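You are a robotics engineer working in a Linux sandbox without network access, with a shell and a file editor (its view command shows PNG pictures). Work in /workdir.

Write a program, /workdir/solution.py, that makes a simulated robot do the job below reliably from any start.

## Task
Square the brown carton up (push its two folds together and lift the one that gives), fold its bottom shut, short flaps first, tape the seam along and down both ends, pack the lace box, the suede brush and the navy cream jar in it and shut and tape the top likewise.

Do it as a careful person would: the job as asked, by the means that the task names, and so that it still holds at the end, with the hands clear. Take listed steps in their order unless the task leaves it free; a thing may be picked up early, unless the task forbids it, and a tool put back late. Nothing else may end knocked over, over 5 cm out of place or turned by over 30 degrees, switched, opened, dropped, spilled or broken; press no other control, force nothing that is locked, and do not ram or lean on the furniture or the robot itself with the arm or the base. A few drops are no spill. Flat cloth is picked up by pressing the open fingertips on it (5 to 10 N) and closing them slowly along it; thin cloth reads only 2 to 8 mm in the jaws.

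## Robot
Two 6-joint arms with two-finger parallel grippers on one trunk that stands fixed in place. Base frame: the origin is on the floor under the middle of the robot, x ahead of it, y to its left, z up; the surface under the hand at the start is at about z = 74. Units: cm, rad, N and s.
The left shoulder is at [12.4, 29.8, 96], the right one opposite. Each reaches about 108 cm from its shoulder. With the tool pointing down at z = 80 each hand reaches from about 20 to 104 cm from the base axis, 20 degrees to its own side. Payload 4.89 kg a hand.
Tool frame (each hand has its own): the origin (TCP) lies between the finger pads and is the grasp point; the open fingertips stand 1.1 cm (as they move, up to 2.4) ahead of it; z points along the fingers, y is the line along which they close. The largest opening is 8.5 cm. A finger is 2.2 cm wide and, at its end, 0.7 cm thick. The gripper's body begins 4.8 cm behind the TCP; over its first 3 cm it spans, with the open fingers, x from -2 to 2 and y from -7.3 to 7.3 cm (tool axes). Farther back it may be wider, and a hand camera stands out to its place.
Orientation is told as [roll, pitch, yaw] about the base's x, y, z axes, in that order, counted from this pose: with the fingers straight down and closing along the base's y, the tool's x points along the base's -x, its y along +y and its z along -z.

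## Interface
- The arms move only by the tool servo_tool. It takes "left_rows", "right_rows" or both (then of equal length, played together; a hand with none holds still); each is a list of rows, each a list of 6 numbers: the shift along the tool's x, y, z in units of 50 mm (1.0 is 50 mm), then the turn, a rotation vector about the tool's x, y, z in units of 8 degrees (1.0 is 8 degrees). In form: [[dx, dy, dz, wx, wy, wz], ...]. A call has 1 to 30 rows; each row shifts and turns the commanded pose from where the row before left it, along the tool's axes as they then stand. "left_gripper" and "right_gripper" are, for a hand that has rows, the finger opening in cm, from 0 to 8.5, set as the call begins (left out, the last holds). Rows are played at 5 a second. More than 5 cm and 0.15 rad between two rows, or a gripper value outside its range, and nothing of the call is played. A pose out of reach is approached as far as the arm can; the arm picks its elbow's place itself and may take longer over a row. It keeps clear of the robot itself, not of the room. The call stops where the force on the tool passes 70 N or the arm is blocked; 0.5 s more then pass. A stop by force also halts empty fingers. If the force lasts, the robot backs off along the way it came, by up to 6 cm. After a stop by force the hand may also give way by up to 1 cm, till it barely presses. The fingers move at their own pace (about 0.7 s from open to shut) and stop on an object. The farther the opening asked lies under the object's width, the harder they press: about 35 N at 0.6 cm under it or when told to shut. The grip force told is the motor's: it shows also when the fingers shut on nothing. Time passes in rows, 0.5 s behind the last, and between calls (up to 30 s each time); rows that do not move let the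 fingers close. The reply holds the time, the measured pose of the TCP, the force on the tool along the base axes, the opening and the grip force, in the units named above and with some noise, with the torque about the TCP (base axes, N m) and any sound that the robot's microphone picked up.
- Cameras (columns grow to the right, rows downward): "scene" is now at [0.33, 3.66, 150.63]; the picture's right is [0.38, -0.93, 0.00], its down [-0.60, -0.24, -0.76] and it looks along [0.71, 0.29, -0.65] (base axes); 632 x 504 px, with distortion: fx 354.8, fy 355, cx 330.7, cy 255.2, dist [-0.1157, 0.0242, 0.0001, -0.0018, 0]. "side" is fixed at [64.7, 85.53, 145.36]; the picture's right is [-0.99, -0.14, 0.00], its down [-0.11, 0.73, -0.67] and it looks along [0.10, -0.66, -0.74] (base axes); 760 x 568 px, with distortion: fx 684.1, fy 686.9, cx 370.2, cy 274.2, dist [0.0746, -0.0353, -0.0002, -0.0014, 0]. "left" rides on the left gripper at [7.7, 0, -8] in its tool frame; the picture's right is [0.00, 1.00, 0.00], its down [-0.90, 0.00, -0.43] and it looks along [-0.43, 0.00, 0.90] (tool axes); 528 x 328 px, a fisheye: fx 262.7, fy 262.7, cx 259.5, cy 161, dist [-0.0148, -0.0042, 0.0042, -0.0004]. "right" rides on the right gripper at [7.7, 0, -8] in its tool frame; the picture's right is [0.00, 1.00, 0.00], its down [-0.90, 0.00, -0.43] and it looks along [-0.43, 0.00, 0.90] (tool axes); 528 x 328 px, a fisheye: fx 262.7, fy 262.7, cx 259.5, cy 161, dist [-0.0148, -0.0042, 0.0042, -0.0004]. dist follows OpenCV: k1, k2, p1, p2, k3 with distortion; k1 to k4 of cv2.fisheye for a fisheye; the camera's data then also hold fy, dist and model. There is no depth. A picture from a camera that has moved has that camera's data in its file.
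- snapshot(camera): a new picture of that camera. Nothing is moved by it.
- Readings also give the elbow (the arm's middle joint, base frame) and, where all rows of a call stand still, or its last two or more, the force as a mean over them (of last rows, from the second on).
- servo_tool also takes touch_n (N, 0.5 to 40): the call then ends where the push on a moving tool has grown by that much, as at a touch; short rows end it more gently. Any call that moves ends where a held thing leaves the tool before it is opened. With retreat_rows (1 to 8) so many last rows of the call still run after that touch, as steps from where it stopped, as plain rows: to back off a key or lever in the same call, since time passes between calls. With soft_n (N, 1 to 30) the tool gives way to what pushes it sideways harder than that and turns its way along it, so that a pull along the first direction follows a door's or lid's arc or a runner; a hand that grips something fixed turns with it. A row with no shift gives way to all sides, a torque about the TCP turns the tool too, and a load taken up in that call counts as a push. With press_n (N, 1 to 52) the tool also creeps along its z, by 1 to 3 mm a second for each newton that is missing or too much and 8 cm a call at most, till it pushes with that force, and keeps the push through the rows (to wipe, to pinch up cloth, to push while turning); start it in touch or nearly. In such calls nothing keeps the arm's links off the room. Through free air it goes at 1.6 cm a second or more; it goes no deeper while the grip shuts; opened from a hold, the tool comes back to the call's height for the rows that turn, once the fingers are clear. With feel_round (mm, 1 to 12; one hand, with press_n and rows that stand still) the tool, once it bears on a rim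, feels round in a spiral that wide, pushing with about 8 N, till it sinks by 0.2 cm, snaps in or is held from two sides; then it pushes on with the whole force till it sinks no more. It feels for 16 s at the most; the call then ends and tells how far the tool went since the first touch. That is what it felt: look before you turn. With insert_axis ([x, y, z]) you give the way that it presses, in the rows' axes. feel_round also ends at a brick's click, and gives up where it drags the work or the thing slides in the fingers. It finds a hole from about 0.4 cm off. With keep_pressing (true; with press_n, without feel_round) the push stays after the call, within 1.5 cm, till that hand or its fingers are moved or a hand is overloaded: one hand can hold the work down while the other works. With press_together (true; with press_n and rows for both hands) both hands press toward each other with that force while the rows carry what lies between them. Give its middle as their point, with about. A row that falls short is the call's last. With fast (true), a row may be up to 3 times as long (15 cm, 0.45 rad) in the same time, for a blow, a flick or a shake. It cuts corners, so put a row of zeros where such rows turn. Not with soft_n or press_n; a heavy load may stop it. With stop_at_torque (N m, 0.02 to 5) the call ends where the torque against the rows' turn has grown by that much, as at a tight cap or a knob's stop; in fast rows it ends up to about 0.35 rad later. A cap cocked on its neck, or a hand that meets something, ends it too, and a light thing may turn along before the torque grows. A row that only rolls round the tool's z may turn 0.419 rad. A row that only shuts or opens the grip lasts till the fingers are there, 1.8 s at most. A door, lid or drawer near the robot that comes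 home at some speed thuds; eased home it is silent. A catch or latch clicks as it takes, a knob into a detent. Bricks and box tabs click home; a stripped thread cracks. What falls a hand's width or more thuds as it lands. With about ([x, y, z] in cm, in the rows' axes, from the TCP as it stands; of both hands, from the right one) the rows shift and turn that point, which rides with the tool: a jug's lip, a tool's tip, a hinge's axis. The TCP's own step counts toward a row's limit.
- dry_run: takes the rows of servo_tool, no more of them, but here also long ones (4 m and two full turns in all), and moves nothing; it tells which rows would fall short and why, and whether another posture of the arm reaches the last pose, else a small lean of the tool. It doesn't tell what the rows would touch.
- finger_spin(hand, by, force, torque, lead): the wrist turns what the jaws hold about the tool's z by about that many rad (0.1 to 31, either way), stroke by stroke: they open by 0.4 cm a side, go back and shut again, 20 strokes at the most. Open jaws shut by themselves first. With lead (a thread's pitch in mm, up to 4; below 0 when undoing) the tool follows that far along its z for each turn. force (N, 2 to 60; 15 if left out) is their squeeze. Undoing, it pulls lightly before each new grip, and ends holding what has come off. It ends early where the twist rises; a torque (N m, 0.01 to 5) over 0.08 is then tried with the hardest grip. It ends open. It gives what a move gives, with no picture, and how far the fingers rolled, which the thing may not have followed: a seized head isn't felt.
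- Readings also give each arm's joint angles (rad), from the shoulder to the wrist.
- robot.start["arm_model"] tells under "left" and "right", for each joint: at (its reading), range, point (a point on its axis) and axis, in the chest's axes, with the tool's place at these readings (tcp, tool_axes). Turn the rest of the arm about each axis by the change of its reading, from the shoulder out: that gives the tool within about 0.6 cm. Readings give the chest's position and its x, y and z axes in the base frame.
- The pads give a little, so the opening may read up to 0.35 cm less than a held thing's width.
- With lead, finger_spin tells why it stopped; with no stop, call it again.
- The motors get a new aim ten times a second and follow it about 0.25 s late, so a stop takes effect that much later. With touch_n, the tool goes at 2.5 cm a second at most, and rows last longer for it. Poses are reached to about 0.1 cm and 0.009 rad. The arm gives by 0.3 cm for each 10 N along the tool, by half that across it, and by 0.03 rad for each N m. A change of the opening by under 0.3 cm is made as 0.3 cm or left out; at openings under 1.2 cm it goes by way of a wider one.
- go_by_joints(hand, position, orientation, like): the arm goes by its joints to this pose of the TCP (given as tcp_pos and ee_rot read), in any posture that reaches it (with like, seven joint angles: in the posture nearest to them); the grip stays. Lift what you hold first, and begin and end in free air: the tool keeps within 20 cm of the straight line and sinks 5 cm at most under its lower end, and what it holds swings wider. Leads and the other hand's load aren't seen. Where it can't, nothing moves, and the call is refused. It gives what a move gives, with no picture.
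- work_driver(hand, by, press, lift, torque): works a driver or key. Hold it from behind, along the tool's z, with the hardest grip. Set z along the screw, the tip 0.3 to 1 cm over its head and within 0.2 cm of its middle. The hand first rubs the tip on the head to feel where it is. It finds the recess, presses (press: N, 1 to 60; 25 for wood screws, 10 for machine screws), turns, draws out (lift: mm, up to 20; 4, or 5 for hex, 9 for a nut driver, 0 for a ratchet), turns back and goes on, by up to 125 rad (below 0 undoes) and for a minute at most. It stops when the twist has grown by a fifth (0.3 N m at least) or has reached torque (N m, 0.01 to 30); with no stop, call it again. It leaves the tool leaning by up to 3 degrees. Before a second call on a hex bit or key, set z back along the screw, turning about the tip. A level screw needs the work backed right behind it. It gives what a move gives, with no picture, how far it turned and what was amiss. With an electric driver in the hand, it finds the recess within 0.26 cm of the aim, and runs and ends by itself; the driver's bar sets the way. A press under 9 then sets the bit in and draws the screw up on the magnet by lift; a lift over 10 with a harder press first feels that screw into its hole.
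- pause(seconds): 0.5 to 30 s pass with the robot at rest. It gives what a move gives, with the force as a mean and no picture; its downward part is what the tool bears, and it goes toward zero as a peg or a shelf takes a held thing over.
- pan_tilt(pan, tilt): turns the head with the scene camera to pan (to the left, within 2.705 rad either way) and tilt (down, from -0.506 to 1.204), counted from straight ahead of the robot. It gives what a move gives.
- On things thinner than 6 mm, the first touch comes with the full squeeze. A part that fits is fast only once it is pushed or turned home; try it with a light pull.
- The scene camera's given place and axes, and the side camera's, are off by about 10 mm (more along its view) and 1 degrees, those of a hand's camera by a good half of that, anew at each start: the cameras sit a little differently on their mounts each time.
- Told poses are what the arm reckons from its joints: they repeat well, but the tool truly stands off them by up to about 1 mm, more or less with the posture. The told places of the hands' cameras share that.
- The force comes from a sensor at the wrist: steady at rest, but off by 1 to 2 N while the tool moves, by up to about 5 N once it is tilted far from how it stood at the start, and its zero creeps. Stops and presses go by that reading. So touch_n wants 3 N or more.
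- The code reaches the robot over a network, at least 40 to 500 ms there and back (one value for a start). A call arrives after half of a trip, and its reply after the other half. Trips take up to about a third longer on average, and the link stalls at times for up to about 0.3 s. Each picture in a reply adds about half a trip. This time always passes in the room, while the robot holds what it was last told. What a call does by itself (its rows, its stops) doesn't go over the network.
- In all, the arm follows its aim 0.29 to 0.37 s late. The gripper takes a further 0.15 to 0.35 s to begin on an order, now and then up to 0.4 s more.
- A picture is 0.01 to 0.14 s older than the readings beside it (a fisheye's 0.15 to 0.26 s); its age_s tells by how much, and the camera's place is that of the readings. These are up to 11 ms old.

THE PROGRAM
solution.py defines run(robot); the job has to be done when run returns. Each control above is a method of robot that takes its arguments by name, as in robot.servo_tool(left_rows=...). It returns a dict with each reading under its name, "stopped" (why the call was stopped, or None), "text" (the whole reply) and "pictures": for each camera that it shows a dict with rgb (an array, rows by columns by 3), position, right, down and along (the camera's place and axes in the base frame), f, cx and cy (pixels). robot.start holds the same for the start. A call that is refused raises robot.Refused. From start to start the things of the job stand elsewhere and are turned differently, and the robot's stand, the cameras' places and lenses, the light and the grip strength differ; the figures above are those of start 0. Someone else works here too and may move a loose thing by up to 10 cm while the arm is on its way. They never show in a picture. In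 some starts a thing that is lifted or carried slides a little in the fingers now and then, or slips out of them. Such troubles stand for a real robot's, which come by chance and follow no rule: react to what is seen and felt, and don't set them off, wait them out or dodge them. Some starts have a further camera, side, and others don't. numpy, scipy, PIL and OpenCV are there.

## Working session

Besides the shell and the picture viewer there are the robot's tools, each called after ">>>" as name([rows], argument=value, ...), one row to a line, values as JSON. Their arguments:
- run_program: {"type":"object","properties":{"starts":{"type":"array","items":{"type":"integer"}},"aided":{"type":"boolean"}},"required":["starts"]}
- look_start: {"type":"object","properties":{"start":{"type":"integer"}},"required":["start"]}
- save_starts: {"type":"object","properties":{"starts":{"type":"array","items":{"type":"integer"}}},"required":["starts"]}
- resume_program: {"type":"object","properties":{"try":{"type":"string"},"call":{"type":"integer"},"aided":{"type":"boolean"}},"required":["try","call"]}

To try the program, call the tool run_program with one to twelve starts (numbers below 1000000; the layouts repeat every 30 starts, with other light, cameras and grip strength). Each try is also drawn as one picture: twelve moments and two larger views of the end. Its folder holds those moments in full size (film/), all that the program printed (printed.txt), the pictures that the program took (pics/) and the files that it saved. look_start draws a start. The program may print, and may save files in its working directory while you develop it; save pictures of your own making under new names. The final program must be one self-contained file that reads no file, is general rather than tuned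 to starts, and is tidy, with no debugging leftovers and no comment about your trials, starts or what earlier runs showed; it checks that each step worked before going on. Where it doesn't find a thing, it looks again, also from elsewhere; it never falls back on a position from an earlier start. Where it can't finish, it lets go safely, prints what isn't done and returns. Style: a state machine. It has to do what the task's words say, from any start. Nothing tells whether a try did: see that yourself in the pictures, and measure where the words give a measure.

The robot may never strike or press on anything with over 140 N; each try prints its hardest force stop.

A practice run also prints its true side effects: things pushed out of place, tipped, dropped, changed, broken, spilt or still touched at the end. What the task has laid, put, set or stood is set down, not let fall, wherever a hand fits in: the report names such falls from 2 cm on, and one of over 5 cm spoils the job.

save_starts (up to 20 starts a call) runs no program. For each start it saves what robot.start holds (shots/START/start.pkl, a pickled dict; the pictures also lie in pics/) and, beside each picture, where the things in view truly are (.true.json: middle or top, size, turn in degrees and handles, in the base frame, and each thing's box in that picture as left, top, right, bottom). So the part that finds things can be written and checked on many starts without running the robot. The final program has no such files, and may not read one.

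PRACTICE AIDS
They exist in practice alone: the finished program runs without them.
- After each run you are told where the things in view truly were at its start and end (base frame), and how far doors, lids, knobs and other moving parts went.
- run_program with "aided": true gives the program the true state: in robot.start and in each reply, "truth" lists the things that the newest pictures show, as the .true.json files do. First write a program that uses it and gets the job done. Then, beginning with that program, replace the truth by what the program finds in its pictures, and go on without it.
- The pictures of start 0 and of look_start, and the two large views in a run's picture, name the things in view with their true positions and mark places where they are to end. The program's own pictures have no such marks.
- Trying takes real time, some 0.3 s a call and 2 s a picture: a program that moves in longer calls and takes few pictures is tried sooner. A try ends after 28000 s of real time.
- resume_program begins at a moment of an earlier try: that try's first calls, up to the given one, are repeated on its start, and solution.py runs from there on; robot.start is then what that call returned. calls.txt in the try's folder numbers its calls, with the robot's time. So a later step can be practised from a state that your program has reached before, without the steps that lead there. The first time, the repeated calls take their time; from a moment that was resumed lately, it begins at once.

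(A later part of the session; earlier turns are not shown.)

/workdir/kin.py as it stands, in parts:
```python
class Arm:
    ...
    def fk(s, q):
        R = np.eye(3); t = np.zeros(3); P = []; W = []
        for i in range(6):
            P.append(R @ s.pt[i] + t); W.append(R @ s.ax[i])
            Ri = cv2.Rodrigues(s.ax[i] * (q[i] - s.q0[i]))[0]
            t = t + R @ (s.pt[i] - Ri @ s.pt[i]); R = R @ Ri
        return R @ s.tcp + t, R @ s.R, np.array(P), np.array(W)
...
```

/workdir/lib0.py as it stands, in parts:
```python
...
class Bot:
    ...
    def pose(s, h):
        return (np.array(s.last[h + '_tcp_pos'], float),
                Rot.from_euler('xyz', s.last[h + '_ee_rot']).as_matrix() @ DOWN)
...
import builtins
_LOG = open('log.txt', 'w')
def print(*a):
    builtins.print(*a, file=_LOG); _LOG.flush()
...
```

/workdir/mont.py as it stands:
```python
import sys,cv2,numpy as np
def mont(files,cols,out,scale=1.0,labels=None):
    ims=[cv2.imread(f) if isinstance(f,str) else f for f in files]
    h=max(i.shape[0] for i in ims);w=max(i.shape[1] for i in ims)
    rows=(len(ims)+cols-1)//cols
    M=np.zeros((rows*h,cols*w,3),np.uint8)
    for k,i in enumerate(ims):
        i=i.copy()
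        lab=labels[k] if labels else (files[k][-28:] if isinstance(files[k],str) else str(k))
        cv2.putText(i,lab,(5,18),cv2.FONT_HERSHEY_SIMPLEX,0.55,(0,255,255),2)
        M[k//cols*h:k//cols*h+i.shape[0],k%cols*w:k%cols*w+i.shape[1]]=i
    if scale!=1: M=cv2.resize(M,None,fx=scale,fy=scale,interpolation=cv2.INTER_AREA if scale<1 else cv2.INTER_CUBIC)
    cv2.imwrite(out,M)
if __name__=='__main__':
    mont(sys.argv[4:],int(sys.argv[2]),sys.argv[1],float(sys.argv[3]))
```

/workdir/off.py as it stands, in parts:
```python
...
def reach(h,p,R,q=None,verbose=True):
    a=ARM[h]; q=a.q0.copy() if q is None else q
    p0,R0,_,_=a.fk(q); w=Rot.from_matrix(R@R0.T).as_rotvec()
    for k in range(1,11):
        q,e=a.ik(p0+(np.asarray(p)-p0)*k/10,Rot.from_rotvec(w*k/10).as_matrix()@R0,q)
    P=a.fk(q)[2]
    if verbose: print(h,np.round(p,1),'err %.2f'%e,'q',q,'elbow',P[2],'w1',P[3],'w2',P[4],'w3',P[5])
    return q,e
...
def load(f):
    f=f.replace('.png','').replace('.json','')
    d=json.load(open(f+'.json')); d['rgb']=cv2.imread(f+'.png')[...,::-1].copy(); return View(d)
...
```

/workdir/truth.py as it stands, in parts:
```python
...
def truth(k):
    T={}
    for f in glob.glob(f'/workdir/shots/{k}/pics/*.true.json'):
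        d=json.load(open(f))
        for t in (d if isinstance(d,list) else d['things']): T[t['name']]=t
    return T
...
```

```bash
cd /workdir && cat st.py e4.py e5.py e6.py e7.py e8.py
```

```text
TZ=74.0
def ahead(o): return float(np.interp(o,[0,3,6,8.5],[2.4,2.35,1.9,1.1]))
SIDE={'left':1,'right':-1}
def edge_hand(h,point,tilt,pitch=0,o=6.0,G=np.eye(3),corner=-1):
    """Fingers side by side along x, camera outward; the tips' inner (-1) or outer (+1) edge is at point."""
    s=SIDE[h]
    R=G@rot(EY,pitch)@rot(EX,-s*tilt)@rot(EZ,-s*90)@DOWN
    return (np.asarray(point)-R@A(corner*1.1,0,ahead(o)),R)
def drag(b,c0,yaw0,c1):
    pts={'left':A(-3,12,0),'right':A(-8,-12,0)}
    R={'left':rot(EY,-10)@DOWN,'right':rot(EZ,40)@rot(EY,-25)@DOWN}
    def at(c,yaw,dz):
        G=rot(EZ,yaw)
        return {h:(A(*c,TZ+1.2+dz)+G@pts[h]-R[h]@A(0.5,0,2.4),G@R[h]) for h in pts}
    b.move(**{h:[at(c0,yaw0,12)[h],at(c0,yaw0,1.5)[h]] for h in pts},grip={'left':0,'right':0})
    b.move(**at(c0,yaw0,-0.3),step=0.6,hold=2); one(b,'press','both')
    b.move(**at(c1,0,-0.3),step=1.2,turn=3,hold=2); one(b,'dragged','both')
    b.move(**at(c1,0,10))
def square(b,c,shift):
    X=c[0]; yA=c[1]+20.5; yB=c[1]-20.5; t=25
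    def jaw(p,roll,pit):
        R=rot(EX,roll)@rot(EY,-pit)@DOWN
        return (np.asarray(p)-R@A(0,-4.25,1.1),R)
    b.move(left=[edge_hand('left',A(X,yA+0.6,z),0) for z in (88,78)],right=[jaw(A(X,yB-0.8,z),t,0) for z in (88,78)],grip={'left':6,'right':8.5})
    b.move(left=edge_hand('left',A(X,yA+0.6,74.15),0),right=jaw(A(X,yB-0.8,74.9),t,0),step=1)
    b.move(left=edge_hand('left',A(X,yA-0.3,74.15),0),right=jaw(A(X,yB+0.7,74.9),t,0),step=0.5,hold=2); one(b,'push','both')
    def corner(th,P,pre,roll,pit):
        # both fingertips touch their walls
        a=math.radians(th); e=A(0,-math.cos(a),math.sin(a)); n=A(0,-math.sin(a),-math.cos(a))
        R=rot(EX,roll)@rot(EY,-pit)@DOWN
        B=P+17*e+0.35*n
        low=R@A(1.1*np.sign(pit),-4.25,1.1); up=R@A(1.1*np.sign(pit),4.25,1.1)
        M=np.array([n,EZ,EX]); rhs=A(n@(B-low),P[2]+17*e[2]+0.35-up[2],P[0]-low[0])
        return (np.linalg.solve(M,rhs)-e*pre,R)
    def phase1(th):
        k=min(1,max(0,(th-30)/50)); sh=shift*k; a=math.radians(th)
        return edge_hand('left',A(X,yA-0.3-sh,74.15+0.6*k),22*k),jaw(A(X,yA-24-sh-16.2*math.cos(a),74.9+15.3*math.sin(a)),t+min(th,90)/90*20,0)
    for ths in ((5,10),(15,20),(25,30),(35,40,45,50,55,60)):
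        b.move(left=[phase1(th)[0] for th in ths],right=[phase1(th)[1] for th in ths],step=1.0,hold=2); one(b,ths[-1],'both'); ang(b,'side')
    P=A(X,yA-24-shift,74.3)
    b.move(left=phase1(80)[0],right=corner(82,P,0.2,47,10),step=1,hold=2); one(b,82,'both'); ang(b,'side')
    b.move(right=corner(88,P,0.4,46,12),step=1,hold=2); one(b,88,'both')
    p,R=b.cmd['left']; b.move(left=[(p+A(0,2.5,2.5),R),(p+A(-6,12,24),R)]); one(b,'away','right')
    def over(th,pre): return corner(th,P,pre,(180-th)/2,min(30,12+(th-88)*0.5))
    b.move(right=[over(th,0.4) for th in range(92,158,5)],step=1.5,hold=2); one(b,157,'right'); ang(b,'side')
    b.move(right=[over(th,0.3) for th in range(152,91,-5)],step=1.5,hold=2); one(b,92,'right')
    p,R=b.cmd['right']; b.move(right=[(p+A(0,-2,1.5),R),(p+A(0,-8,6),R)],step=1.5); ang(b,'side')
def turn(b,c0,c1,off,p0=-70):
    """Two hands press the end walls and tip the near face up. c0, c1: body centre before and after."""
    def at(c,a,gap):
        G=rot(EY,a)
        return {h:edge_hand(h,c+G@(off+A(0,SIDE[h]*(12.3+gap),0)),30,p0,6,G) for h in SIDE}
    up=A(0,0,14)
    b.move(**{h:[at(c0+up,0,3)[h],at(c0,0,2.5)[h]] for h in SIDE},grip={'left':6,'right':6})
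    b.move(**at(c0,0,-0.35),step=0.7,hold=2); one(b,'squeeze','both')
    path=[]
    for a in range(0,91,6):
        r=math.radians(a); c=c0+(c1-c0)*a/90
        h0,h1=c0[2]-TZ,c1[2]-TZ
        c[2]=TZ+1.5+h0*math.cos(r)+h1*math.sin(r)
        path.append(at(c,a,-0.35))
    b.move(**{h:[p[h] for p in path] for h in SIDE},step=2.5,hold=2); one(b,'turned','both'); b.snap('side')
    b.move(**at(c1,90,-0.35),step=0.5,hold=2); one(b,'down','both')
    b.move(**{h:[at(c1,90,3)[h]] for h in SIDE},step=1)

def tip_on_flap(pivot,inward,phi,r,R,o):
    """Pose whose fingertips touch the outer face of a flap folded by phi."""
    a=math.radians(phi); e=EZ*math.cos(a)+inward*math.sin(a); n=EZ*math.sin(a)-inward*math.cos(a)
    half=1.1*abs(n@R[:,0])+(o/2+0.7)*abs(n@R[:,1])
    return (pivot+r*e+n*(0.2+half)-R[:,2]*ahead(o),R)
def short_flaps(b,c,rim,top=158):
    def at(h,phi,o=0):
        s=SIDE[h]; pit=18 if h=='right' else 0
        R=rot(EY,-pit)@rot(EX,-s*np.interp(phi,[100,150],[25,14]))@rot(EZ,-s*90)@DOWN
        return tip_on_flap(A(c[0]+2,c[1]+s*12.1,rim-0.4),-s*EY,phi,np.interp(phi,[90,150],[5.5,4.3]),R,o)
    b.move(**{h:[up(at(h,-25),0,0,4),at(h,-15)] for h in SIDE},grip={'left':0,'right':0})
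    b.move(**{h:[at(h,p) for p in np.linspace(0,top,18)] for h in SIDE},step=1.5,hold=2); one(b,top,'both'); ang(b,'side')
    b.move(**{h:[at(h,130),at(h,100),up(at(h,80),0,0,3),up(at(h,80),0,SIDE[h]*5,11)] for h in SIDE},step=2); ang(b,'side')

def aim(az,el,cam_up=True):
    """Tool pointing at azimuth az, el below the horizon, fingers side by side level."""
    return rot(EZ,az)@rot(EY,el-90)@rot(EZ,180 if cam_up else 0)@DOWN
def up(P,*d): return (P[0]+A(*d),P[1])
def rod(point,R,corner=0):
    """Closed fingertips' edge (corner -1, 0, 1 along the tool's x) at point."""
    return (np.asarray(point)-R@A(1.1*corner,0,2.4),R)
HOLD=aim(30,33)@rot(EZ,10)
def long_flaps(b,c,rim):
    RL_=rot(EX,-35)@DOWN
    def at(phi):
        return dict(left=tip_on_flap(A(c[0]+8.7,c[1]+8.5,rim),-EX,phi,6.5,RL_,0),right=tip_on_flap(A(c[0]-8.7,c[1]+1,rim),EX,phi,6.5,HOLD,0))
    b.move(left=up(b.cmd['left'],-3,10,0),right=up(b.cmd['right'],-15,-8,0),grip={'left':0,'right':0})
    jmove(b,'right',up(at(-20)['right'],-3,-3,2),A(.7,1.1,.9,2.9,1.7,-2.9))
    b.move(left=[up(at(-15)['left'],0,12,2),at(-15)['left']],right=at(-15)['right']); b.show('pre')
    for a0,a1 in((0,20),(28,45),(54,85),(88,92)):
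        b.move(**{h:[at(p)[h] for p in np.linspace(a0,a1,5)] for h in SIDE},step=1.5,hold=2); one(b,a1,'both'); ang(b,'side')
        if b.last['stopped']: return
    b.move(right=[rod(A(c[0]-1,c[1]+2,rim+0.8),HOLD,-1),rod(A(c[0]+1.8,c[1]+3.5,rim+0.8),HOLD,-1)],step=1.5,hold=2); one(b,'over','both')
    for dz in (0.2,-0.2,-0.6):
        b.move(right=rod(A(c[0]+1.8,c[1]+3.5,rim+dz),HOLD,-1),step=1,hold=3); one(b,dz,'both'); ang(b,'side')
    b.move(left=[up(b.cmd['left'],0,3,4),up(b.cmd['left'],-5,15,12)]); one(b,'gone','both'); ang(b,'side','scene')

TAU=45; GX=-8.5
RL=A(14.15-GX,-3.25,0)
GT=rot(EY,-TAU)@DOWN@rot(EZ,180)
def gunpose(P,beta,u=EY):
    g=-EZ*math.cos(math.radians(beta))-u*math.sin(math.radians(beta)); n=np.cross(EZ,u)
    Gf=np.column_stack([g,np.cross(n,g),n])
    return (np.asarray(P)-Gf@RL, Gf@GT)
def roller(b):
    p,R=b.pose('left'); return p+R@GT.T@RL
def take_gun(b,c,yaw):
    G=rot(EZ,yaw); hp=c+G@A(GX,-1.8,0); R=G@GT
    jmove(b,'left',(hp+A(0,3,22),R),A(-.3,.5,1.8,3,1.7,2.7),grip={'left':6})
    b.move(left=[(hp+A(0,0,8),R),(hp,R)],step=2)
    b.grip(left=0); one(b,'gun')
    b.move(left=[(hp+A(0,0,5),R),(hp+A(-3,5,36),R)],step=3); one(b,'lift')
def put_gun(b,c,yaw):
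    G=rot(EZ,yaw); hp=c+G@A(GX,-1.8,0); R=G@GT
    jmove(b,'left',(hp+A(-3,5,30),R),A(-.3,.5,1.8,3,1.7,2.7))
    b.move(left=[(hp+A(0,0,8),R),(hp+A(0,0,1.5),R)],step=3)
    b.move(left=(hp+A(0,0,0.1),R),step=0.5,hold=2); one(b,'gun down')
    b.grip(left=6); b.move(left=[(hp-R[:,2]*4+A(0,0,3),R),(hp+A(-8,0,22),R)],step=3)
def run(robot):
    b = Bot(robot)
    drag(b,(82.3,27.5),0,(71,29)); ang(b,'side')
    square(b,(71,29),10)
    c0=A(71,27.5,82.8); c1=A(74.5,27.5,87.6)
    turn(b,c0,c1,A(0,0,1.5)); b.snap('side'); b.snap('scene'); tr(b,'carton')
def run(robot):
    b = Bot(robot)
    c=A(74.6,27.6); rim=92.7
    short_flaps(b,c,rim)
    long_flaps(b,c,rim)
def run(robot):
    b = Bot(robot)
    take_gun(b,A(83.9,57.3,76.9),14)
    c=A(75.3,28.2,92.9); u=rot(EZ,9)@EY; v=np.cross(u,EZ)
    P=lambda s,z,x=0: c+u*s+EZ*z+v*x
    jmove(b,'left',gunpose(P(12,6,7),25,u),A(.1,.5,1.5,2.8,1.57,0)); b.show('pre'); b.snap('side')
    b.move(left=[gunpose(P(-14,5,7),0,u),gunpose(P(-17,3,0),-20,u),gunpose(P(-15,-5.5,0),-30,u)],step=3,hold=2); b.show('wall'); b.snap('side'); b.snap('scene'); b.snap('right')
def run(robot):
    b = Bot(robot); b.cmd['right']=up(b.cmd['right'],0,0,-0.7)
    c=A(75.3,28.2,92.9); u=rot(EZ,9)@EY; v=np.cross(u,EZ)
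    P=lambda s,z,x=0: c+u*s+EZ*z+v*x
    def gp(s,z,be,fs=0,fz=0):
        f=u*fs+EZ*fz; g=-EZ*math.cos(math.radians(be))-u*math.sin(math.radians(be))
        return gunpose(P(s,z)+0.04*f+0.12*(f-g*(f@g)),be,u)
    def go(*pts,step=1,**kw):
        b.move(left=[gp(*p) for p in pts],step=step,turn=3,hold=3,**kw); r=roller(b)-c; F=b.force('left')
        print(pts[-1],'roller %.2f %.2f'%(r@u,r[2]),'F %.1f %.1f %.1f'%(F@u,F[2],F@v),'T',b.last['left_torque'],'RF',b.force('right'),*extra(b.last))
    go((-13.5,-5.5,-30,5,0)); go((-13.5,0,-30,5,0))
    go((-13.2,1.2,-25,2,0),(-12.4,2.0,-15),(-11.3,2.0,0),(-11,1.1,5,0,-6))
    Hd=b.cmd['right'][1]
    b.move(right=[up(b.cmd['right'],-1,-0.5,1.8),rod(P(0,1,-5.5),Hd,-1),rod(P(0,-0.8,-5.5),Hd,-1)],step=2)
    go((-4,1.1,25,0,-6),(11.3,1.1,55,0,-6),step=1.5)
    go((12.2,1.1,55,0,-2),(13.2,0.9,55),(13.7,0.1,55),(13.7,-0.6,55))
    for fs in (0,-3,-6): go((13.4,-0.6,55,fs,0))
    go((13.4,-5.5,55,-6,0)); ang(b,'side')
    for be in (48,42,36,30,24): go((13.4,-5.5,be,-5,0))
    ang(b,'side')
    go((15,-5.5,26)); go((18,-5.5,26)); go((24,-3,26)); go((30,25,26),step=3);ang(b,'side')
    tr(b,'tape','inside')
def run(robot):
    b = Bot(robot)
    b.move(right=[up(b.cmd['right'],0,0,3),up(b.cmd['right'],-12,-22,8)])
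    put_gun(b,A(83.9,57.3,76.9),14); b.snap('side'); tr(b,'tape')
    c=A(75.3,28.2,92.9)
    jmove(b,'left',look_pose(c+A(-4,30,14),c+A(0,12,-3),-EX),A(-.3,.5,1.8,1.5,1.,1.3),grip={'left':8.5}); b.show('l'); b.snap('left')
    jmove(b,'right',look_pose(c+A(-6,-30,14),c+A(0,-12,-3),EX),A(.6,.5,1.8,1.5,2.,-1.3),grip={'right':8.5}); b.show('r'); b.snap('right'); b.snap('side'); b.snap('scene')
```

```bash
cd /workdir && cat off.py truth.py v.py last.py lg.sh; python3 truth.py; ls shots/3 shots/3/pics; cat shots/3/pics/*scene*.true.json | head -c 3500
```

```text
import pickle,sys
exec(open('/workdir/lib0.py').read()); exec(open('/workdir/kin.py').read())
np.set_printoptions(precision=2,suppress=True,linewidth=160)
S=pickle.load(open('/workdir/shots/3/start.pkl','rb'))
ARM={h:Arm(S,h) for h in('left','right')}
def reach(h,p,R,q=None,verbose=True):
    a=ARM[h]; q=a.q0.copy() if q is None else q
    p0,R0,_,_=a.fk(q); w=Rot.from_matrix(R@R0.T).as_rotvec()
    for k in range(1,11):
        q,e=a.ik(p0+(np.asarray(p)-p0)*k/10,Rot.from_rotvec(w*k/10).as_matrix()@R0,q)
    P=a.fk(q)[2]
    if verbose: print(h,np.round(p,1),'err %.2f'%e,'q',q,'elbow',P[2],'w1',P[3],'w2',P[4],'w3',P[5])
    return q,e
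exec(open('/workdir/cam.py').read())
import json,glob
from mont import mont
def load(f):
    f=f.replace('.png','').replace('.json','')
    d=json.load(open(f+'.json')); d['rgb']=cv2.imread(f+'.png')[...,::-1].copy(); return View(d)
def ortho(v,o,ex,ey,xr,yr,res=0.05,grid=5):
    xs=np.arange(xr[0],xr[1],res); ys=np.arange(yr[1],yr[0],-res)
    P=np.asarray(o,float)+xs[None,:,None]*np.asarray(ex)+ys[:,None,None]*np.asarray(ey)
    im=v.sample(P)[...,::-1].copy()
    if grid:
        for x in np.arange(np.ceil(xr[0]/grid)*grid,xr[1],grid):
            c=int((x-xr[0])/res); im[::4,c]=(255,255,0); cv2.putText(im,'%g'%x,(c+2,im.shape[0]-4),0,0.4,(255,255,0))
        for y in np.arange(np.ceil(yr[0]/grid)*grid,yr[1],grid):
            c=min(int((yr[1]-y)/res),im.shape[0]-1); im[c,::4]=(255,255,0); cv2.putText(im,'%g'%y,(2,c-2),0,0.4,(255,255,0))
    return im
import json,glob,numpy as np
def truth(k):
    T={}
    for f in glob.glob(f'/workdir/shots/{k}/pics/*.true.json'):
        d=json.load(open(f))
        for t in (d if isinstance(d,list) else d['things']): T[t['name']]=t
    return T
def flat(T):
    if 'brown carton' not in T: return np.array([np.nan]*2),np.nan
    t=T['brown carton']; a=np.radians(t['yaw']+90)
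    return np.array(t['centre'][:2])-8.5*np.array([-np.sin(a),np.cos(a)]),t['yaw']+90
if __name__=='__main__':
  for k in range(30):
    T=truth(k); c,a=flat(T); s='%2d C(%4.1f,%4.1f)%4.0f'%(k,*c,a)
    for n in ('red tape gun','navy cream jar','suede brush','lace box'):
        t=T.get(n); s+=' |%s'%n.split()[-1][:2]+('(%5.1f,%4.1f)%4.0f'%(*t['centre'][:2],t['yaw']) if t else ' '*16)
    print(s,'side' if glob.glob(f'/workdir/shots/{k}/pics/*side.png') else '')
# usage: v.py cam cols scale [x0 y0 x1 y1] [sel=a:b or i,j,k] [run=dir]
import sys,glob,cv2,os
from mont import mont
a=[x for x in sys.argv[1:] if '=' not in x]; o=dict(x.split('=') for x in sys.argv[1:] if '=' in x)
run=sorted(glob.glob('/workdir/runs/%s*'%o.get('run','')))[-1]
fs=sorted(glob.glob(f'{run}/pics/*_{a[0]}.png')) if a[0]!='film' else sorted(glob.glob(f'{run}/film/*'))
fs=[f for f in fs if '/000_' not in f or 'all' in o or a[0]=='film']
if 'sel' in o:
    s=o['sel']
    fs=fs[slice(*[int(x) if x else None for x in s.split(':')])] if ':' in s else [fs[int(i)] for i in s.split(',')]
ims=[cv2.imread(f) for f in fs]
if len(a)>3:
    x0,y0,x1,y1=map(int,a[3:7]); ims=[i[y0:y1,x0:x1] for i in ims]
sc=float(a[2]); ims=[cv2.resize(i,None,fx=sc,fy=sc,interpolation=cv2.INTER_AREA if sc<1 else cv2.INTER_CUBIC) for i in ims]
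mont(ims,int(a[1]),'/workdir/tmp/%s.png'%o.get('out','m1'),1,[os.path.basename(f)[:-4] for f in fs]); print(run,len(fs))
import glob,cv2,sys,os
from mont import mont
n=int(sys.argv[1]); cols=int(sys.argv[2]); sc=float(sys.argv[3]) if len(sys.argv)>3 else 1
run=sorted(glob.glob('/workdir/runs/*'))[-1]
fs=sorted(glob.glob(run+'/pics/*.png'))[-n:]
mont([cv2.resize(cv2.imread(f),None,fx=sc,fy=sc,interpolation=cv2.INTER_AREA) for f in fs],cols,'/workdir/tmp/m1.png',1,[os.path.basename(f) for f in fs])
os.system('tail -1 %s/calls.txt'%run)
cut -c1-${1:-260} $(ls -d /workdir/runs/* | tail -1)/log.txt | sed -E "s/'[a-z]+ (bottom|top) flap': -?0.[0-9],? ?//g; s/stopped in row/STOP/; s/: the force on the tool changed.*/ touch/; s/'name': 'brown carton inside', //; s/'size': \[22.8, 15.8\], //"
 0 C(79.7,29.2) -18 |gu                 |ja( 65.3, 7.6) 144 |br( 81.3, 3.4)  -2 |bo( 95.2,12.1)  95 side
 1 C(82.3,27.5)   0 |gu                 |ja( 72.3, 1.3) -90 |br( 83.8, 0.2) -24 |bo( 98.7,-0.7)  54 side
 2 C(84.4,28.1)  -8 |gu                 |ja( 75.1, 4.9)  -8 |br( 87.3,-2.8) 102 |bo( 97.9,-2.3) -88 side
 3 C(82.3,27.5)   0 |gu( 87.2,57.4)  10 |ja( 70.8,-0.4)  89 |br( 83.3, 1.3)  -2 |bo( 94.8,-1.2) 107 side
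 4 C( nan, nan) nan |gu                 |ja( 69.9,-0.4) 156 |br( 82.1, 1.3)  -9 |bo( 99.0, 9.0) -53 side
 5 C(80.7,28.0)  28 |gu                 |ja( 72.8,-0.7)-126 |br( 89.1, 6.2)  18 |bo(100.8, 3.9)  35 side
 6 C(77.3,27.5)   0 |gu                 |ja( 63.6,-1.4) -18 |br( 79.8, 2.4)  34 |bo( 93.6, 0.6) 112 side
 7 C(84.2,26.7)  -3 |gu                 |ja( 77.2, 3.2) -24 |br( 88.3, 0.3)   3 |bo(104.8, 4.1)-177 side
 8 C(82.3,27.5)   0 |gu                 |ja( 70.7,-2.7)  80 |br( 80.0, 1.8)-154 |bo( 99.9, 2.7) 168 side
 9 C(87.4,30.0)   5 |gu                 |ja( 73.9, 2.9)  39 |br( 86.1, 2.3) -98 |bo( 98.3, 6.7)-159 side
10 C(78.9,27.2) -15 |gu                 |ja( 71.7, 2.8)-104 |br( 81.7,-1.8)-157 |bo( 93.4, 0.5) 130 side
11 C(80.6,29.9)  -2 |gu                 |ja( 73.8, 6.8)  59 |br( 85.7, 2.2) -70 |bo( 98.2, 5.4)-124 side
12 C(77.9,30.1)   4 |gu                 |ja( 68.6, 3.9)  85 |br( 79.4, 6.7) -17 |bo(100.0, 8.8) 103 side
13 C(72.3,36.3)   0 |gu                 |ja( 65.9,11.1) -55 |br( 85.9,10.2) -99 |bo( 95.5,10.6)-173 side
14 C(71.3,32.8)   2 |gu                 |ja( 64.4, 8.8) -64 |br( 80.5, 6.8)  52 |bo( 93.3,17.9) -83 side
15 C(77.3,24.5)  -9 |gu( 87.4,57.9)   8 |ja( 68.4, 1.2) 136 |br( 77.5,-2.1)  83 |bo( 93.4, 8.6)  84 side
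16 C(73.4,25.1)   5 |gu                 |ja( 67.1, 0.3)-147 |br( 80.8,-0.1) 142 |bo( 95.6,11.2)-142 side
17 C( nan, nan) nan |gu                 |ja( 64.8, 7.9)-115 |br( 82.0, 3.2)-171 |bo( 98.8, 7.7) -13 side
18 C(82.3,27.5)   0 |gu                 |ja( 66.6, 0.9) -15 |br( 79.3,-0.2) -20 |bo( 95.7,-2.3) -25 side
19 C(82.3,27.5)   0 |gu                 |ja( 70.4, 1.9)-117 |br( 85.0,-0.1) 164 |bo( 96.0,-1.4) 110 side
20 C( nan, nan) nan |gu                 |ja( 78.2, 7.7) -66 |br( 87.9,-1.5) -98 |bo( 96.7,-1.6) 122 side
21 C( nan, nan) nan |gu                 |ja( 68.2, 6.4) -90 |br( 78.1, 2.8)-172 |bo( 95.9, 3.1) -50 side
22 C(83.8,26.7) -14 |gu                 |ja( 69.1, 3.4)-155 |br(100.9, 5.3)  84 |bo( 78.3, 1.4)   5 side
23 C(75.8,30.3)   5 |gu                 |ja( 73.4, 6.9) -18 |br( 85.4, 7.5)-180 |bo( 97.8, 7.5) -77 side
24 C(72.4,25.8)  -2 |gu                 |ja( 68.6, 1.4) -67 |br( 78.6, 1.9) 165 |bo( 98.1,-1.1)   8 side
25 C(80.9,26.7)  20 |gu                 |ja( 66.5, 6.0)-126 |br( 81.4,-1.3) 137 |bo(100.1, 6.6)  73 side
26 C(77.3,27.5)   0 |gu( 82.2,57.4)  10 |ja( 76.2,-2.5)  88 |br( 90.0,-2.8)  48 |bo( 96.0, 7.9) 100 side
27 C(79.2,27.0)  14 |gu                 |ja( 67.9, 1.6) -92 |br( 78.5,-0.6)  33 |bo( 94.5,-1.2)  -2 side
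28 C(80.6,24.9)   6 |gu( 83.2,58.2)  11 |ja( 71.4, 0.6)  81 |br( 81.3,-1.4)-135 |bo( 93.9, 1.7)  22 side
29 C( nan, nan) nan |gu                 |ja( 71.5,-1.5)  98 |br( 94.0,-0.7)-116 |bo(103.0, 2.3) 100 side
shots/3:
pics
start.pkl

shots/3/pics:
000_left.json
000_left.png
000_left.true.json
000_right.json
000_right.png
000_right.true.json
000_scene.json
000_scene.png
000_scene.true.json
000_side.json
000_side.png
000_side.true.json
{"time_s": 0.0, "things": [{"name": "brown carton", "centre": [82.3, 36.0, 74.2], "size": [24.0, 10.1, 0.4], "yaw": -90.0, "tilt": 0, "foot_top_z": [74.0, 74.3]}, {"name": "lace box", "centre": [94.8, -1.2, 75.4], "size": [8.5, 4.2, 2.6], "yaw": 107.0, "tilt": 1, "foot_top_z": [74.0, 76.8], "box": [376, 228, 406, 243]}, {"name": "brown carton inside", "top": [77.9, 36.0, 82.8], "size": [22.8, 15.8], "yaw": -90.0}, {"name": "suede brush", "centre": [83.3, 1.3, 76.0], "size": [10.0, 3.6, 4.0], "yaw": -2.0, "tilt": 0, "foot_top_z": [74.0, 78.0], "box": [373, 241, 389, 273]}, {"name": "navy cream jar", "centre": [70.8, -0.4, 76.1], "size": [4.8, 4.8, 4.2], "yaw": 89.0, "tilt": 0, "foot_top_z": [74.0, 78.2], "box": [374, 277, 393, 299]}, {"name": "brown carton left bottom flap", "centre": [73.3, 39.5, 74.9], "handles": [[69.8, 36.8, 75.0]], "moves": "turns", "axis": [0.0, -1.0, 0.03], "pivot": [77.6, 39.5, 74.9], "now": 0.0, "shut_open": [90.0, 0.0], "box": [215, 254, 277, 280]}, {"name": "brown carton front bottom flap", "centre": [72.9, 36.0, 74.2], "handles": [[69.5, 39.9, 74.2]], "moves": "turns", "axis": [0.0, 1.0, 0.0], "pivot": [77.2, 36.0, 74.2], "now": 0.0, "shut_open": [90.0, 0.0], "box": [215, 262, 294, 287]}, {"name": "brown carton left wall", "centre": [82.3, 39.5, 74.9], "moves": "turns", "axis": [-1.0, 0.0, 0.0], "pivot": [82.3, 31.0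, 75.0], "now": 2.0, "shut_open": [90.0, 0.0], "box": [225, 234, 287, 260]}, {"name": "brown carton back bottom flap", "centre": [72.9, 19.0, 75.2], "handles": [[69.4, 15.1, 75.2]], "moves": "turns", "axis": [0.0, -1.0, 0.0], "pivot": [77.2, 19.0, 75.2], "now": 0.0, "shut_open": [90.0, 0.0], "box": [271, 260, 357, 292]}, {"name": "brown carton right bottom flap", "centre": [73.3, 15.5, 74.5], "handles": [[69.8, 18.2, 74.4]], "moves": "turns", "axis": [0.0, 1.0, -0.03], "pivot": [77.6, 15.5, 74.5], "now": -0.0, "shut_open": [90.0, 0.0], "box": [296, 275, 357, 292]}, {"name": "red tape gun", "centre": [87.2, 57.4, 76.9], "size": [30.7, 12.5, 5.8], "yaw": 10.0, "tilt": 0, "foot_top_z": [74.0, 79.8], "handles": [[78.3, 54.0, 76.9]], "box": [190, 193, 237, 261]}, {"name": "brown carton left top flap", "centre": [91.3, 39.5, 74.9], "handles": [[94.8, 39.5, 74.9]], "moves": "turns", "axis": [0.0, 1.0, -0.03], "pivot": [87.0, 39.5, 74.9], "now": 0.0, "shut_open": [90.0, 0.0], "box": [238, 219, 293, 239]}, {"name": "brown carton back wall", "centre": [82.3, 19.0, 75.2], "moves": "turns", "axis": [-1.0, 0.0, 0.0], "pivot": [82.3, 7.0, 75.0], "now": 178.0, "shut_open": [90.0, 0.0], "box": [278, 238, 363, 271]}]}
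```

View /workdir/start0/pics/000_scene.png

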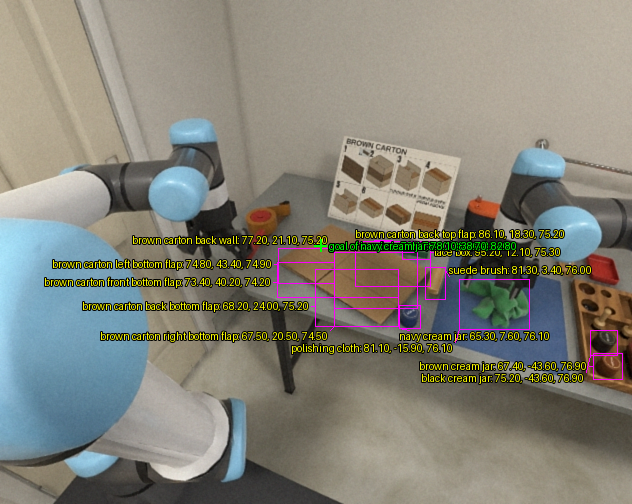

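View /workdir/start0/pics/000_side.png

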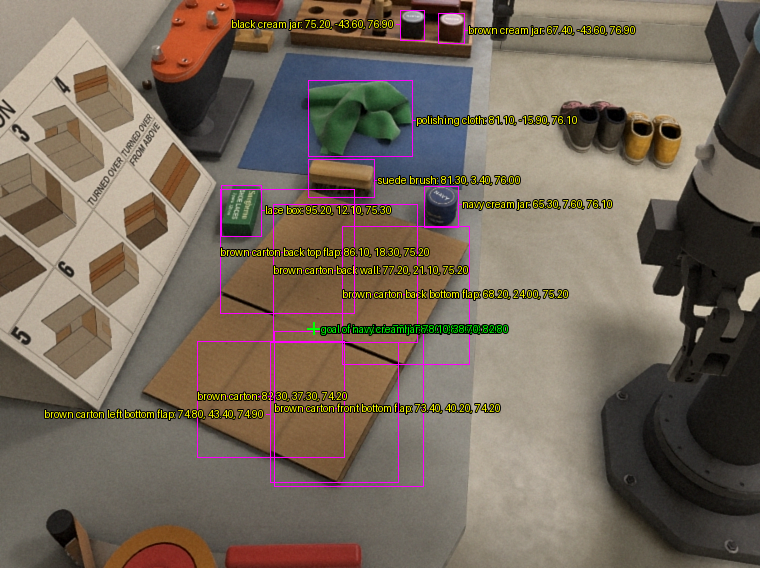

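```bash
cd /workdir && python3 -c "
import pickle,numpy as np
np.set_printoptions(precision=3,suppress=True,linewidth=160)
S=pickle.load(open('shots/3/start.pkl','rb'))
for h in ('left','right'):
    m=S['arm_model'][h]
    for k in m: print(h,k,np.array(m[k]).round(3).tolist())
print([k for k in S])
for k in range(30):
    S=pickle.load(open(f'shots/{k}/start.pkl','rb')); m=S['arm_model']['left']
    print(k,S['chest position'],S['chest axes'][0],np.round(m['point'][0],1),S['left_tcp_pos'],S['right_tcp_pos'],S['left_ee_rot'],S['head pan, tilt']) if k%4==0 else None
"; cat mont.py; ls runs/022*; cat runs/022*/calls.txt | tail -3
```

```text
left at [-0.294, 0.067, 0.0, 1.778, 1.845, 1.571, -0.295]
left range [[-2.967, 2.967], [-1.658, 1.955], [0.0, 0.0], [0.035, 2.862], [-1.152, 4.765], [-2.967, 2.967], [-3.054, 3.054]]
left point [[6.0, 42.0, 0.0], [10.0, 28.79, 0.0], [10.0, 28.79, 0.0], [8.94, 42.16, 42.4], [45.06, 53.1, 31.78], [48.74, 40.95, 31.78], [58.31, 43.85, 21.78]]
left axis [[0.0, 0.0, -1.0], [-0.29, 0.957, 0.0], [0.0, 0.0, 0.0], [-0.29, 0.957, 0.0], [0.29, -0.957, 0.0], [0.957, 0.29, -0.0], [0.0, 0.0, 1.0]]
import sys,cv2,numpy as np
def mont(files,cols,out,scale=1.0,labels=None):
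    ims=[cv2.imread(f) if isinstance(f,str) else f for f in files]
    h=max(i.shape[0] for i in ims);w=max(i.shape[1] for i in ims)
    rows=(len(ims)+cols-1)//cols
    M=np.zeros((rows*h,cols*w,3),np.uint8)
    for k,i in enumerate(ims):
        i=i.copy()
        lab=labels[k] if labels else (files[k][-28:] if isinstance(files[k],str) else str(k))
        cv2.putText(i,lab,(5,18),cv2.FONT_HERSHEY_SIMPLEX,0.55,(0,255,255),2)
        M[k//cols*h:k//cols*h+i.shape[0],k%cols*w:k%cols*w+i.shape[1]]=i
    if scale!=1: M=cv2.resize(M,None,fx=scale,fy=scale,interpolation=cv2.INTER_AREA if scale<1 else cv2.INTER_CUBIC)
    cv2.imwrite(out,M)
if __name__=='__main__':
    mont(sys.argv[4:],int(sys.argv[2]),sys.argv[1],float(sys.argv[3]))
calls.txt
film
film.png
log.txt
pics
printed.txt
solution.py
109 248.5 s snapshot
110 249.2 s snapshot
111 249.9 s snapshotTraceback (most recent call last):
  File "<string>", line 7, in <module>
    for k in m: print(h,k,np.array(m[k]).round(3).tolist())
                          ~~~~~~~~~~~~~~~~~~~~^^^
numpy._core._exceptions._UFuncOutputCastingError: Cannot cast ufunc 'multiply' output from dtype('float64') to dtype('bool') with casting rule 'same_kind'
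```

```bash
cd /workdir && python3 -c "
import cv2
from mont import mont
ims=[cv2.imread(f'shots/{k}/pics/000_{c}.png') for k in (7,13) for c in ('left','right')]
mont(ims,2,'tmp/m1.png',1,['7l','7r','13l','13r'])"
```

```text
(no output)
```

View /workdir/tmp/m1.png

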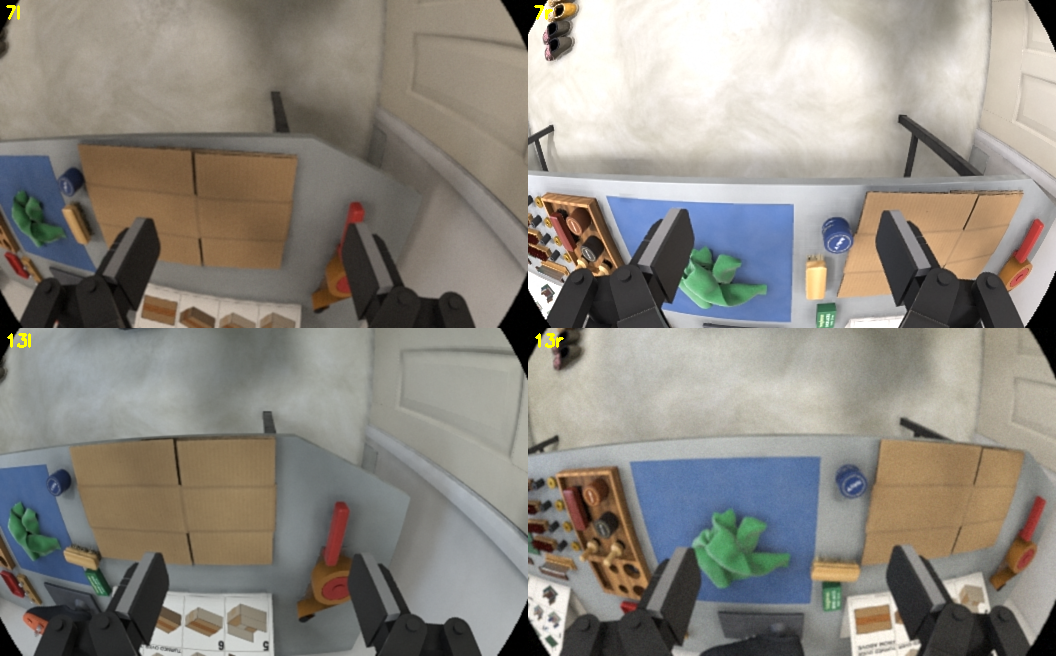

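```bash
cd /workdir && python3 -c "
import pickle,numpy as np
np.set_printoptions(precision=3,suppress=True,linewidth=160)
S=pickle.load(open('shots/3/start.pkl','rb'))
for h in ('left','right'):
    m=S['arm_model'][h]
    for k in m:
        if h=='right' or k not in('at','range','point','axis'): print(h,k,m[k])
for k in range(0,30,3):
    S=pickle.load(open(f'shots/{k}/start.pkl','rb')); m=S['arm_model']['left']
    print(k,S['chest position'],S['chest axes'][0],np.round(m['point'][0],1),S['left_tcp_pos'],S['right_tcp_pos'],S['left_ee_rot'],S['head pan, tilt'])
print(S['pictures']['left'].keys())
"
```

```text
left slides [False, False, False, False, False, False, False]
left tcp [58.3, 43.85, 7.58]
left tool_axes [[-1.0, 0.0009, 0.0003], [0.0009, 1.0, -0.0002], [-0.0003, -0.0002, -1.0]]
right at [0.42185, 0.28082, 0.0, 1.41756, 1.69873, 1.57132, 0.42534]
right range [[-2.96706, 2.96706], [-1.65806, 1.95477], [0.0, 0.0], [0.03491, 2.86234], [-1.15192, 4.76475], [-2.96706, 2.96706], [-3.05433, 3.05433]]
right point [[6.0, -42.0, 0.0], [0.35, -29.41, 0.0], [0.35, -29.41, 0.0], [16.46, -36.54, 40.83], [51.94, -20.62, 35.84], [46.74, -9.03, 35.84], [55.87, -4.94, 25.85]]
right axis [[0.0, 0.0, 1.0], [-0.4094, 0.9124, 0.0], [0.0, 0.0, 0.0], [-0.4094, 0.9124, 0.0], [0.4094, -0.9124, 0.0], [-0.9124, -0.4094, -0.0002], [0.0004, -0.0004, -1.0]]
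right slides [False, False, False, False, False, False, False]
right tcp [55.87, -4.95, 11.64]
right tool_axes [[-1.0, 0.0036, -0.0004], [0.0036, 1.0, -0.0004], [0.0004, -0.0004, -1.0]]
0 [0.02, 0.0, 95.98] [1.0, -0.0004, 0.0] [ 6. 42.  0.] [44.51, 46.91, 100.71] [59.94, -7.83, 98.6] [0.0, 0.0, 0.0] [0.389, 0.702]
3 [0.02, 0.01, 95.99] [1.0, -0.0004, 0.0] [ 6. 42.  0.] [58.3, 43.84, 103.59] [55.88, -4.97, 107.64] [0.0, 0.0, -0.002] [0.188, 0.745]
6 [0.02, -0.0, 95.99] [1.0, -0.0004, 0.0] [ 6. 42.  0.] [49.16, 43.02, 102.75] [55.51, -7.46, 106.05] [0.0, 0.0, 0.0] [0.286, 0.915]
9 [0.0, 0.01, 96.0] [1.0, -0.0004, 0.0] [ 6. 42.  0.] [52.09, 33.53, 107.29] [55.22, -9.51, 102.74] [0.0, -0.002, 0.0] [0.26, 0.714]
12 [-0.02, -0.0, 96.0] [1.0, -0.0004, 0.0] [ 6. 42.  0.] [47.24, 45.63, 103.44] [55.8, -5.26, 98.39] [0.0, 0.002, -0.002] [0.449, 0.915]
15 [0.02, 0.02, 96.0] [1.0, -0.0004, 0.0] [ 6. 42.  0.] [63.78, 47.8, 99.37] [55.52, -7.48, 108.01] [0.0, 0.0, 0.0] [0.11, 0.574]
18 [-0.0, -0.0, 96.01] [1.0, -0.0004, 0.0] [ 6. 42.  0.] [51.46, 44.15, 99.96] [63.58, -8.82, 98.86] [0.0, 0.0, 0.0] [0.384, 0.709]
21 [0.01, -0.01, 96.0] [1.0, 0.0, 0.0] [ 6. 42.  0.] [47.97, 43.33, 98.38] [56.04, -0.12, 101.74] [0.0, 0.0, 0.0] [0.258, 0.754]
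24 [0.01, -0.02, 96.03] [1.0, -0.0004, 0.0] [ 6. 42.  0.] [44.51, 41.09, 104.99] [60.21, -10.71, 104.34] [-0.002, -0.002, 0.001] [0.309, 0.787]
27 [-0.01, 0.01, 96.01] [1.0, -0.0004, 0.0] [ 6. 42.  0.] [59.15, 44.74, 108.06] [62.02, -10.92, 100.73] [0.0, 0.0, 0.0] [0.323, 0.796]
dict_keys(['position', 'right', 'down', 'along', 'f', 'cx', 'cy', 'fy', 'dist', 'model', 'age_s', 'rgb'])
```

```bash
cd /workdir && mkdir -p src old && mv e?.py st.py old/ && cat > src/a_geometry.py <<'EOF'
"""Squares up the brown carton, shuts and tapes its bottom, packs it and shuts and tapes its top.

Lengths are in cm and angles in degrees unless they are joint angles. A pose is (position, axes).
"""
import itertools
import math
from collections import Counter, namedtuple

import cv2
import numpy as np
from scipy.optimize import least_squares
from scipy.spatial.transform import Rotation

EX, EY, EZ = np.eye(3)
DOWN = np.diag([-1.0, 1.0, -1.0])
SIDE = {'left': 1, 'right': -1}
TABLE = 74.0


class Trouble(Exception):
    """A step did not work; the job goes on in the state `then`, or else with the same step."""

    def __init__(self, why, then=None):
        super().__init__(why)
        self.then = then


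# ---------------------------------------------------------------- geometry

def vec(*values):
    return np.array(values, float)


def unit(v):
    return np.asarray(v, float) / np.linalg.norm(v)


def rot(axis, angle):
    return cv2.Rodrigues(unit(axis) * math.radians(angle))[0]


def cos(angle):
    return math.cos(math.radians(angle))


def sin(angle):
    return math.sin(math.radians(angle))


def wrap(angle, period=360):
    return (angle + period / 2) % period - period / 2


def shifted(pose, *shift):
    return pose[0] + vec(*shift), pose[1]


def backed(pose, distance):
    return pose[0] - distance * pose[1][:, 2], pose[1]


class Block(namedtuple('Block', 'x y yaw length width height')):
    """A cuboid that stands on the table; its length lies along x at yaw 0."""

    def at(self, x=0.0, y=0.0, z=0.0):
        """The point at x, y in the block's own axes, z above the table."""
        return vec(self.x, self.y, TABLE) + rot(EZ, self.yaw) @ vec(x, y, z)

    def distance(self, points):
        local = (points - self.at(z=self.height / 2)) @ rot(EZ, self.yaw)
        out = np.abs(local) - vec(self.length, self.width, self.height) / 2
        return np.linalg.norm(np.maximum(out, 0), axis=-1) + np.minimum(out.max(-1), 0)

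    def corners(self):
        return np.array([self.at(a * self.length / 2, b * self.width / 2)[:2]
                         for a, b in ((1, 1), (-1, 1), (-1, -1), (1, -1))])

    def gap(self, other):
        """How far two footprints are apart at least; below 0 where they overlap."""
        axes = np.hstack([rot(EZ, block.yaw)[:2, :2] for block in (self, other)])
        a, b = self.corners() @ axes, other.corners() @ axes
        return np.maximum(a.min(0) - b.max(0), b.min(0) - a.max(0)).max()


def region(x0, x1, y0, y1, height=1.0):
    return Block((x0 + x1) / 2, (y0 + y1) / 2, 0.0, x1 - x0, y1 - y0, height)


# ---------------------------------------------------------------- arms

SHOULDER = vec(6.0, 42.0, 96.0)
UPPER_ARM, FOREARM, WRIST_OFFSET, WRIST, TOOL = 42.5, 39.2, 13.4, 10.0, 24.2


def ahead(opening):
    """How far the fingertips stand ahead of the TCP."""
    return float(np.interp(opening, [0, 3, 6, 8.5], [2.4, 2.35, 1.9, 1.1]))


def joints(hand, poses, spare=0.3):
    """Azimuth, shoulder, elbow, and the tool's pitch, roll and spin for each pose; NaN out of reach."""
    side = SIDE[hand]
    axes = np.array([pose[1] for pose in poses])
    wrist = np.array([pose[0] for pose in poses]) - TOOL * axes[:, :, 2] - SHOULDER * (1, side, 1)
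    radius = np.maximum(np.hypot(wrist[:, 0], wrist[:, 1]), WRIST_OFFSET)
    azimuth = np.arctan2(wrist[:, 1], wrist[:, 0]) + side * np.arcsin(WRIST_OFFSET / radius)
    m = Rotation.from_rotvec(-azimuth[:, None] * EZ).as_matrix() @ axes @ DOWN
    pitch, spin = np.arctan2(m[:, 0, 2], m[:, 2, 2]), np.arctan2(m[:, 1, 0], m[:, 1, 1])
    roll = -np.arcsin(np.clip(m[:, 1, 2], -1, 1))
    out = np.sqrt(radius ** 2 - WRIST_OFFSET ** 2) - WRIST * np.cos(pitch)
    up = wrist[:, 2] + WRIST * np.sin(pitch)
    span = np.hypot(out, up)
    elbow = np.arccos(np.clip((span ** 2 - UPPER_ARM ** 2 - FOREARM ** 2) / (2 * UPPER_ARM * FOREARM), -1, 1))
    shoulder = np.arctan2(out, up) - np.arctan2(FOREARM * np.sin(elbow), UPPER_ARM + FOREARM * np.cos(elbow))
    q = np.column_stack([azimuth, shoulder, elbow, pitch, roll, spin])
    if spare is not None:
        q[(span > UPPER_ARM + FOREARM - spare) | (elbow > 2.7) | (np.abs(spin) > 3.02) | (np.abs(roll) > 1.3)] = np.nan
    return q


def reachable(hand, poses, spare=0.3):
    return not np.isnan(joints(hand, poses, spare)).any()


def links(hand, q):
    """For rows of joint angles: the TCP, the tool's axes and a chain of points along the arm."""
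    side = SIDE[hand]
    out = np.column_stack([np.cos(q[:, 0]), np.sin(q[:, 0]), np.zeros(len(q))])
    inward = -side * np.cross(EZ, out)

    def along(angle):
        return np.sin(angle)[:, None] * out + np.cos(angle)[:, None] * EZ

    elbow = SHOULDER * (1, side, 1) + UPPER_ARM * along(q[:, 1])
    first = elbow + FOREARM * along(q[:, 1] + q[:, 2])
    second = first + WRIST_OFFSET * inward
    third = second + WRIST * along(q[:, 3] + math.pi / 2)
    axes = (Rotation.from_rotvec(q[:, :1] * EZ) * Rotation.from_euler('YXZ', q[:, 3:])).as_matrix() @ DOWN
    chain = np.stack([elbow + WRIST_OFFSET * inward, elbow, first, second, third], axis=1)
    return third + TOOL * axes[:, :, 2], axes, chain


def hand_balls(opening):
    """Balls (x, y, z, radius in the tool's axes) that fill the hand."""
    tip, pad, knuckle = ahead(opening), opening / 2, 4.8 + opening / 8.5
    finger = [(x, pad + 0.35, tip - back, 0.45) for x in (-0.7, 0.7) for back in (0.4, 1.8, 3.2)]
    finger += [(0, pad + 1.3, tip - 4.9, 1.3), (0, knuckle, -5.8, 1.5), (0, knuckle, -7.8, 1.5), (0, 2, -7, 2)]
    body = [(0, 0, -back, 3.9) for back in (11, 14, 18, 22, 26)]
    body += [(7.7, 0, -9, 2.0), (5, 0, -12, 1.2), (-4.0, 0, -13, 1.2)]
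    return np.array(finger + [(x, -y, z, r) for x, y, z, r in finger] + body)


def arm_balls(hand, q, tool_balls):
    """Centres (one set for each row of joint angles) and radii of balls that fill the arm and its load."""
    tcp, axes, chain = links(hand, q)
    steps = vec(0, 0.5, 1, 1.2, 1.4, 1.6, 1.8, 2, 2.5, 3, 3.5, 4)
    weights = np.maximum(1 - np.abs(steps[:, None] - np.arange(5)), 0)
    tool = tcp[:, None] + tool_balls[:, :3] @ axes.transpose(0, 2, 1)
    return np.concatenate([tool, weights @ chain], axis=1), np.r_[tool_balls[:, 3], np.where(steps < 1.1, 7.0, 4.8)]
EOF
cat > /tmp/t.py <<'EOF'
exec(open('/workdir/src/a_geometry.py').read())
import pickle
np.set_printoptions(precision=3,suppress=True,linewidth=160)
g={}; exec(open('/workdir/lib0.py').read().replace("_LOG = open('log.txt', 'w')",""),g); exec(open('/workdir/kin.py').read(),g)
S=pickle.load(open('/workdir/shots/3/start.pkl','rb'))
for h in SIDE:
    arm=g['Arm'](S,h)
    for q in ([.3,.5,1.5,2.6,1.2,2.],[-.2,.9,.8,1.3,2.1,-2.5]):
        p,R,P,W=arm.fk(np.array(q)); j=joints(h,[(p,R)]); t,a,c=links(h,j)
        print(h,j[0],t[0]-p,np.abs(a[0]-R).max(),c[0,2]-P[3],c[0,3]-P[4])
import json,glob,sys
sys.path.insert(0,'/workdir')
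from truth import truth
print({n:set(tuple(truth(k)[n]['size']) for k in range(30) if n in truth(k)) for n in ('brown carton','lace box','suede brush','navy cream jar','red tape gun')})
for k in range(30):
    T=truth(k); print(k,T.get('polishing cloth',{}).get('centre'),T.get('polishing cloth',{}).get('size'),T.get('black cream jar',{}).get('centre'),end=' | ' if k%2==0 else '\n')
print(set(n for k in range(30) for n in truth(k) if 'carton' not in n))
EOF
python3 /tmp/t.py
```

```text
left [-0.3   0.5   1.5  -0.6  -0.37  2.  ] [-0.  0.  0.] 4.440892098500626e-16 [0.2  0.67 0.01] [-0.   -0.    0.01]
left [ 0.2   0.9   0.8   0.4   0.53 -2.5 ] [0. 0. 0.] 3.3306690738754696e-16 [-0.13  0.69  0.  ] [ 0.01  0.   -0.  ]
right [ 0.3   0.5   1.5  -0.6   0.37 -2.  ] [ 0.  0. -0.] 2.7755575615628914e-16 [ 0.21 -0.66  0.  ] [-0.  0.  0.]
right [-0.2   0.9   0.8   0.4  -0.53  2.5 ] [-0.  0.  0.] 4.440892098500626e-16 [-0.13 -0.69 -0.  ] [ 0.01 -0.   -0.  ]
{'brown carton': {(24.0, 10.1, 0.4)}, 'lace box': {(8.5, 4.2, 2.6)}, 'suede brush': {(10.0, 3.6, 4.0)}, 'navy cream jar': {(4.8, 4.8, 4.2)}, 'red tape gun': {(30.7, 12.5, 5.8)}}
0 [81.1, -15.9, 76.1] None [75.2, -43.6, 76.9] | 1 [86.1, -20.9, 76.1] None None
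2 [86.1, -20.9, 76.1] None None | 3 None None None
4 None None None | 5 [86.1, -20.9, 76.1] None None
6 [81.1, -20.9, 76.1] None None | 7 None None None
8 [86.1, -20.9, 76.1] None None | 9 None None None
10 [86.1, -20.9, 76.1] None None | 11 [81.1, -15.9, 76.1] None None
12 [86.1, -15.9, 76.1] None None | 13 [81.1, -10.9, 76.1] None None
14 [81.1, -15.9, 76.1] None None | 15 None None None
16 [86.1, -20.9, 76.1] None None | 17 [81.1, -15.9, 76.1] None None
18 [86.1, -20.9, 76.1] None None | 19 None None [80.2, -48.6, 76.9]
20 [86.1, -20.9, 76.1] None None | 21 [81.1, -15.8, 76.1] None None
22 [86.1, -20.9, 76.1] None [80.2, -48.6, 76.9] | 23 [81.1, -15.9, 76.1] None None
24 [81.1, -20.9, 76.1] None None | 25 None None None
26 [81.1, -20.9, 76.1] None None | 27 [86.1, -20.9, 76.1] None None
28 [81.1, -20.9, 76.1] None [75.2, -48.6, 76.9] | 29 [86.1, -20.9, 76.1] None None
{'shiny stud', 'navy cream jar', 'shine caddy', 'polishing cloth', 'sole brush', 'suede brush', 'red tape gun', 'dauber brush', 'shine brush', 'lace box', 'black cream jar', 'brown cream jar'}
```

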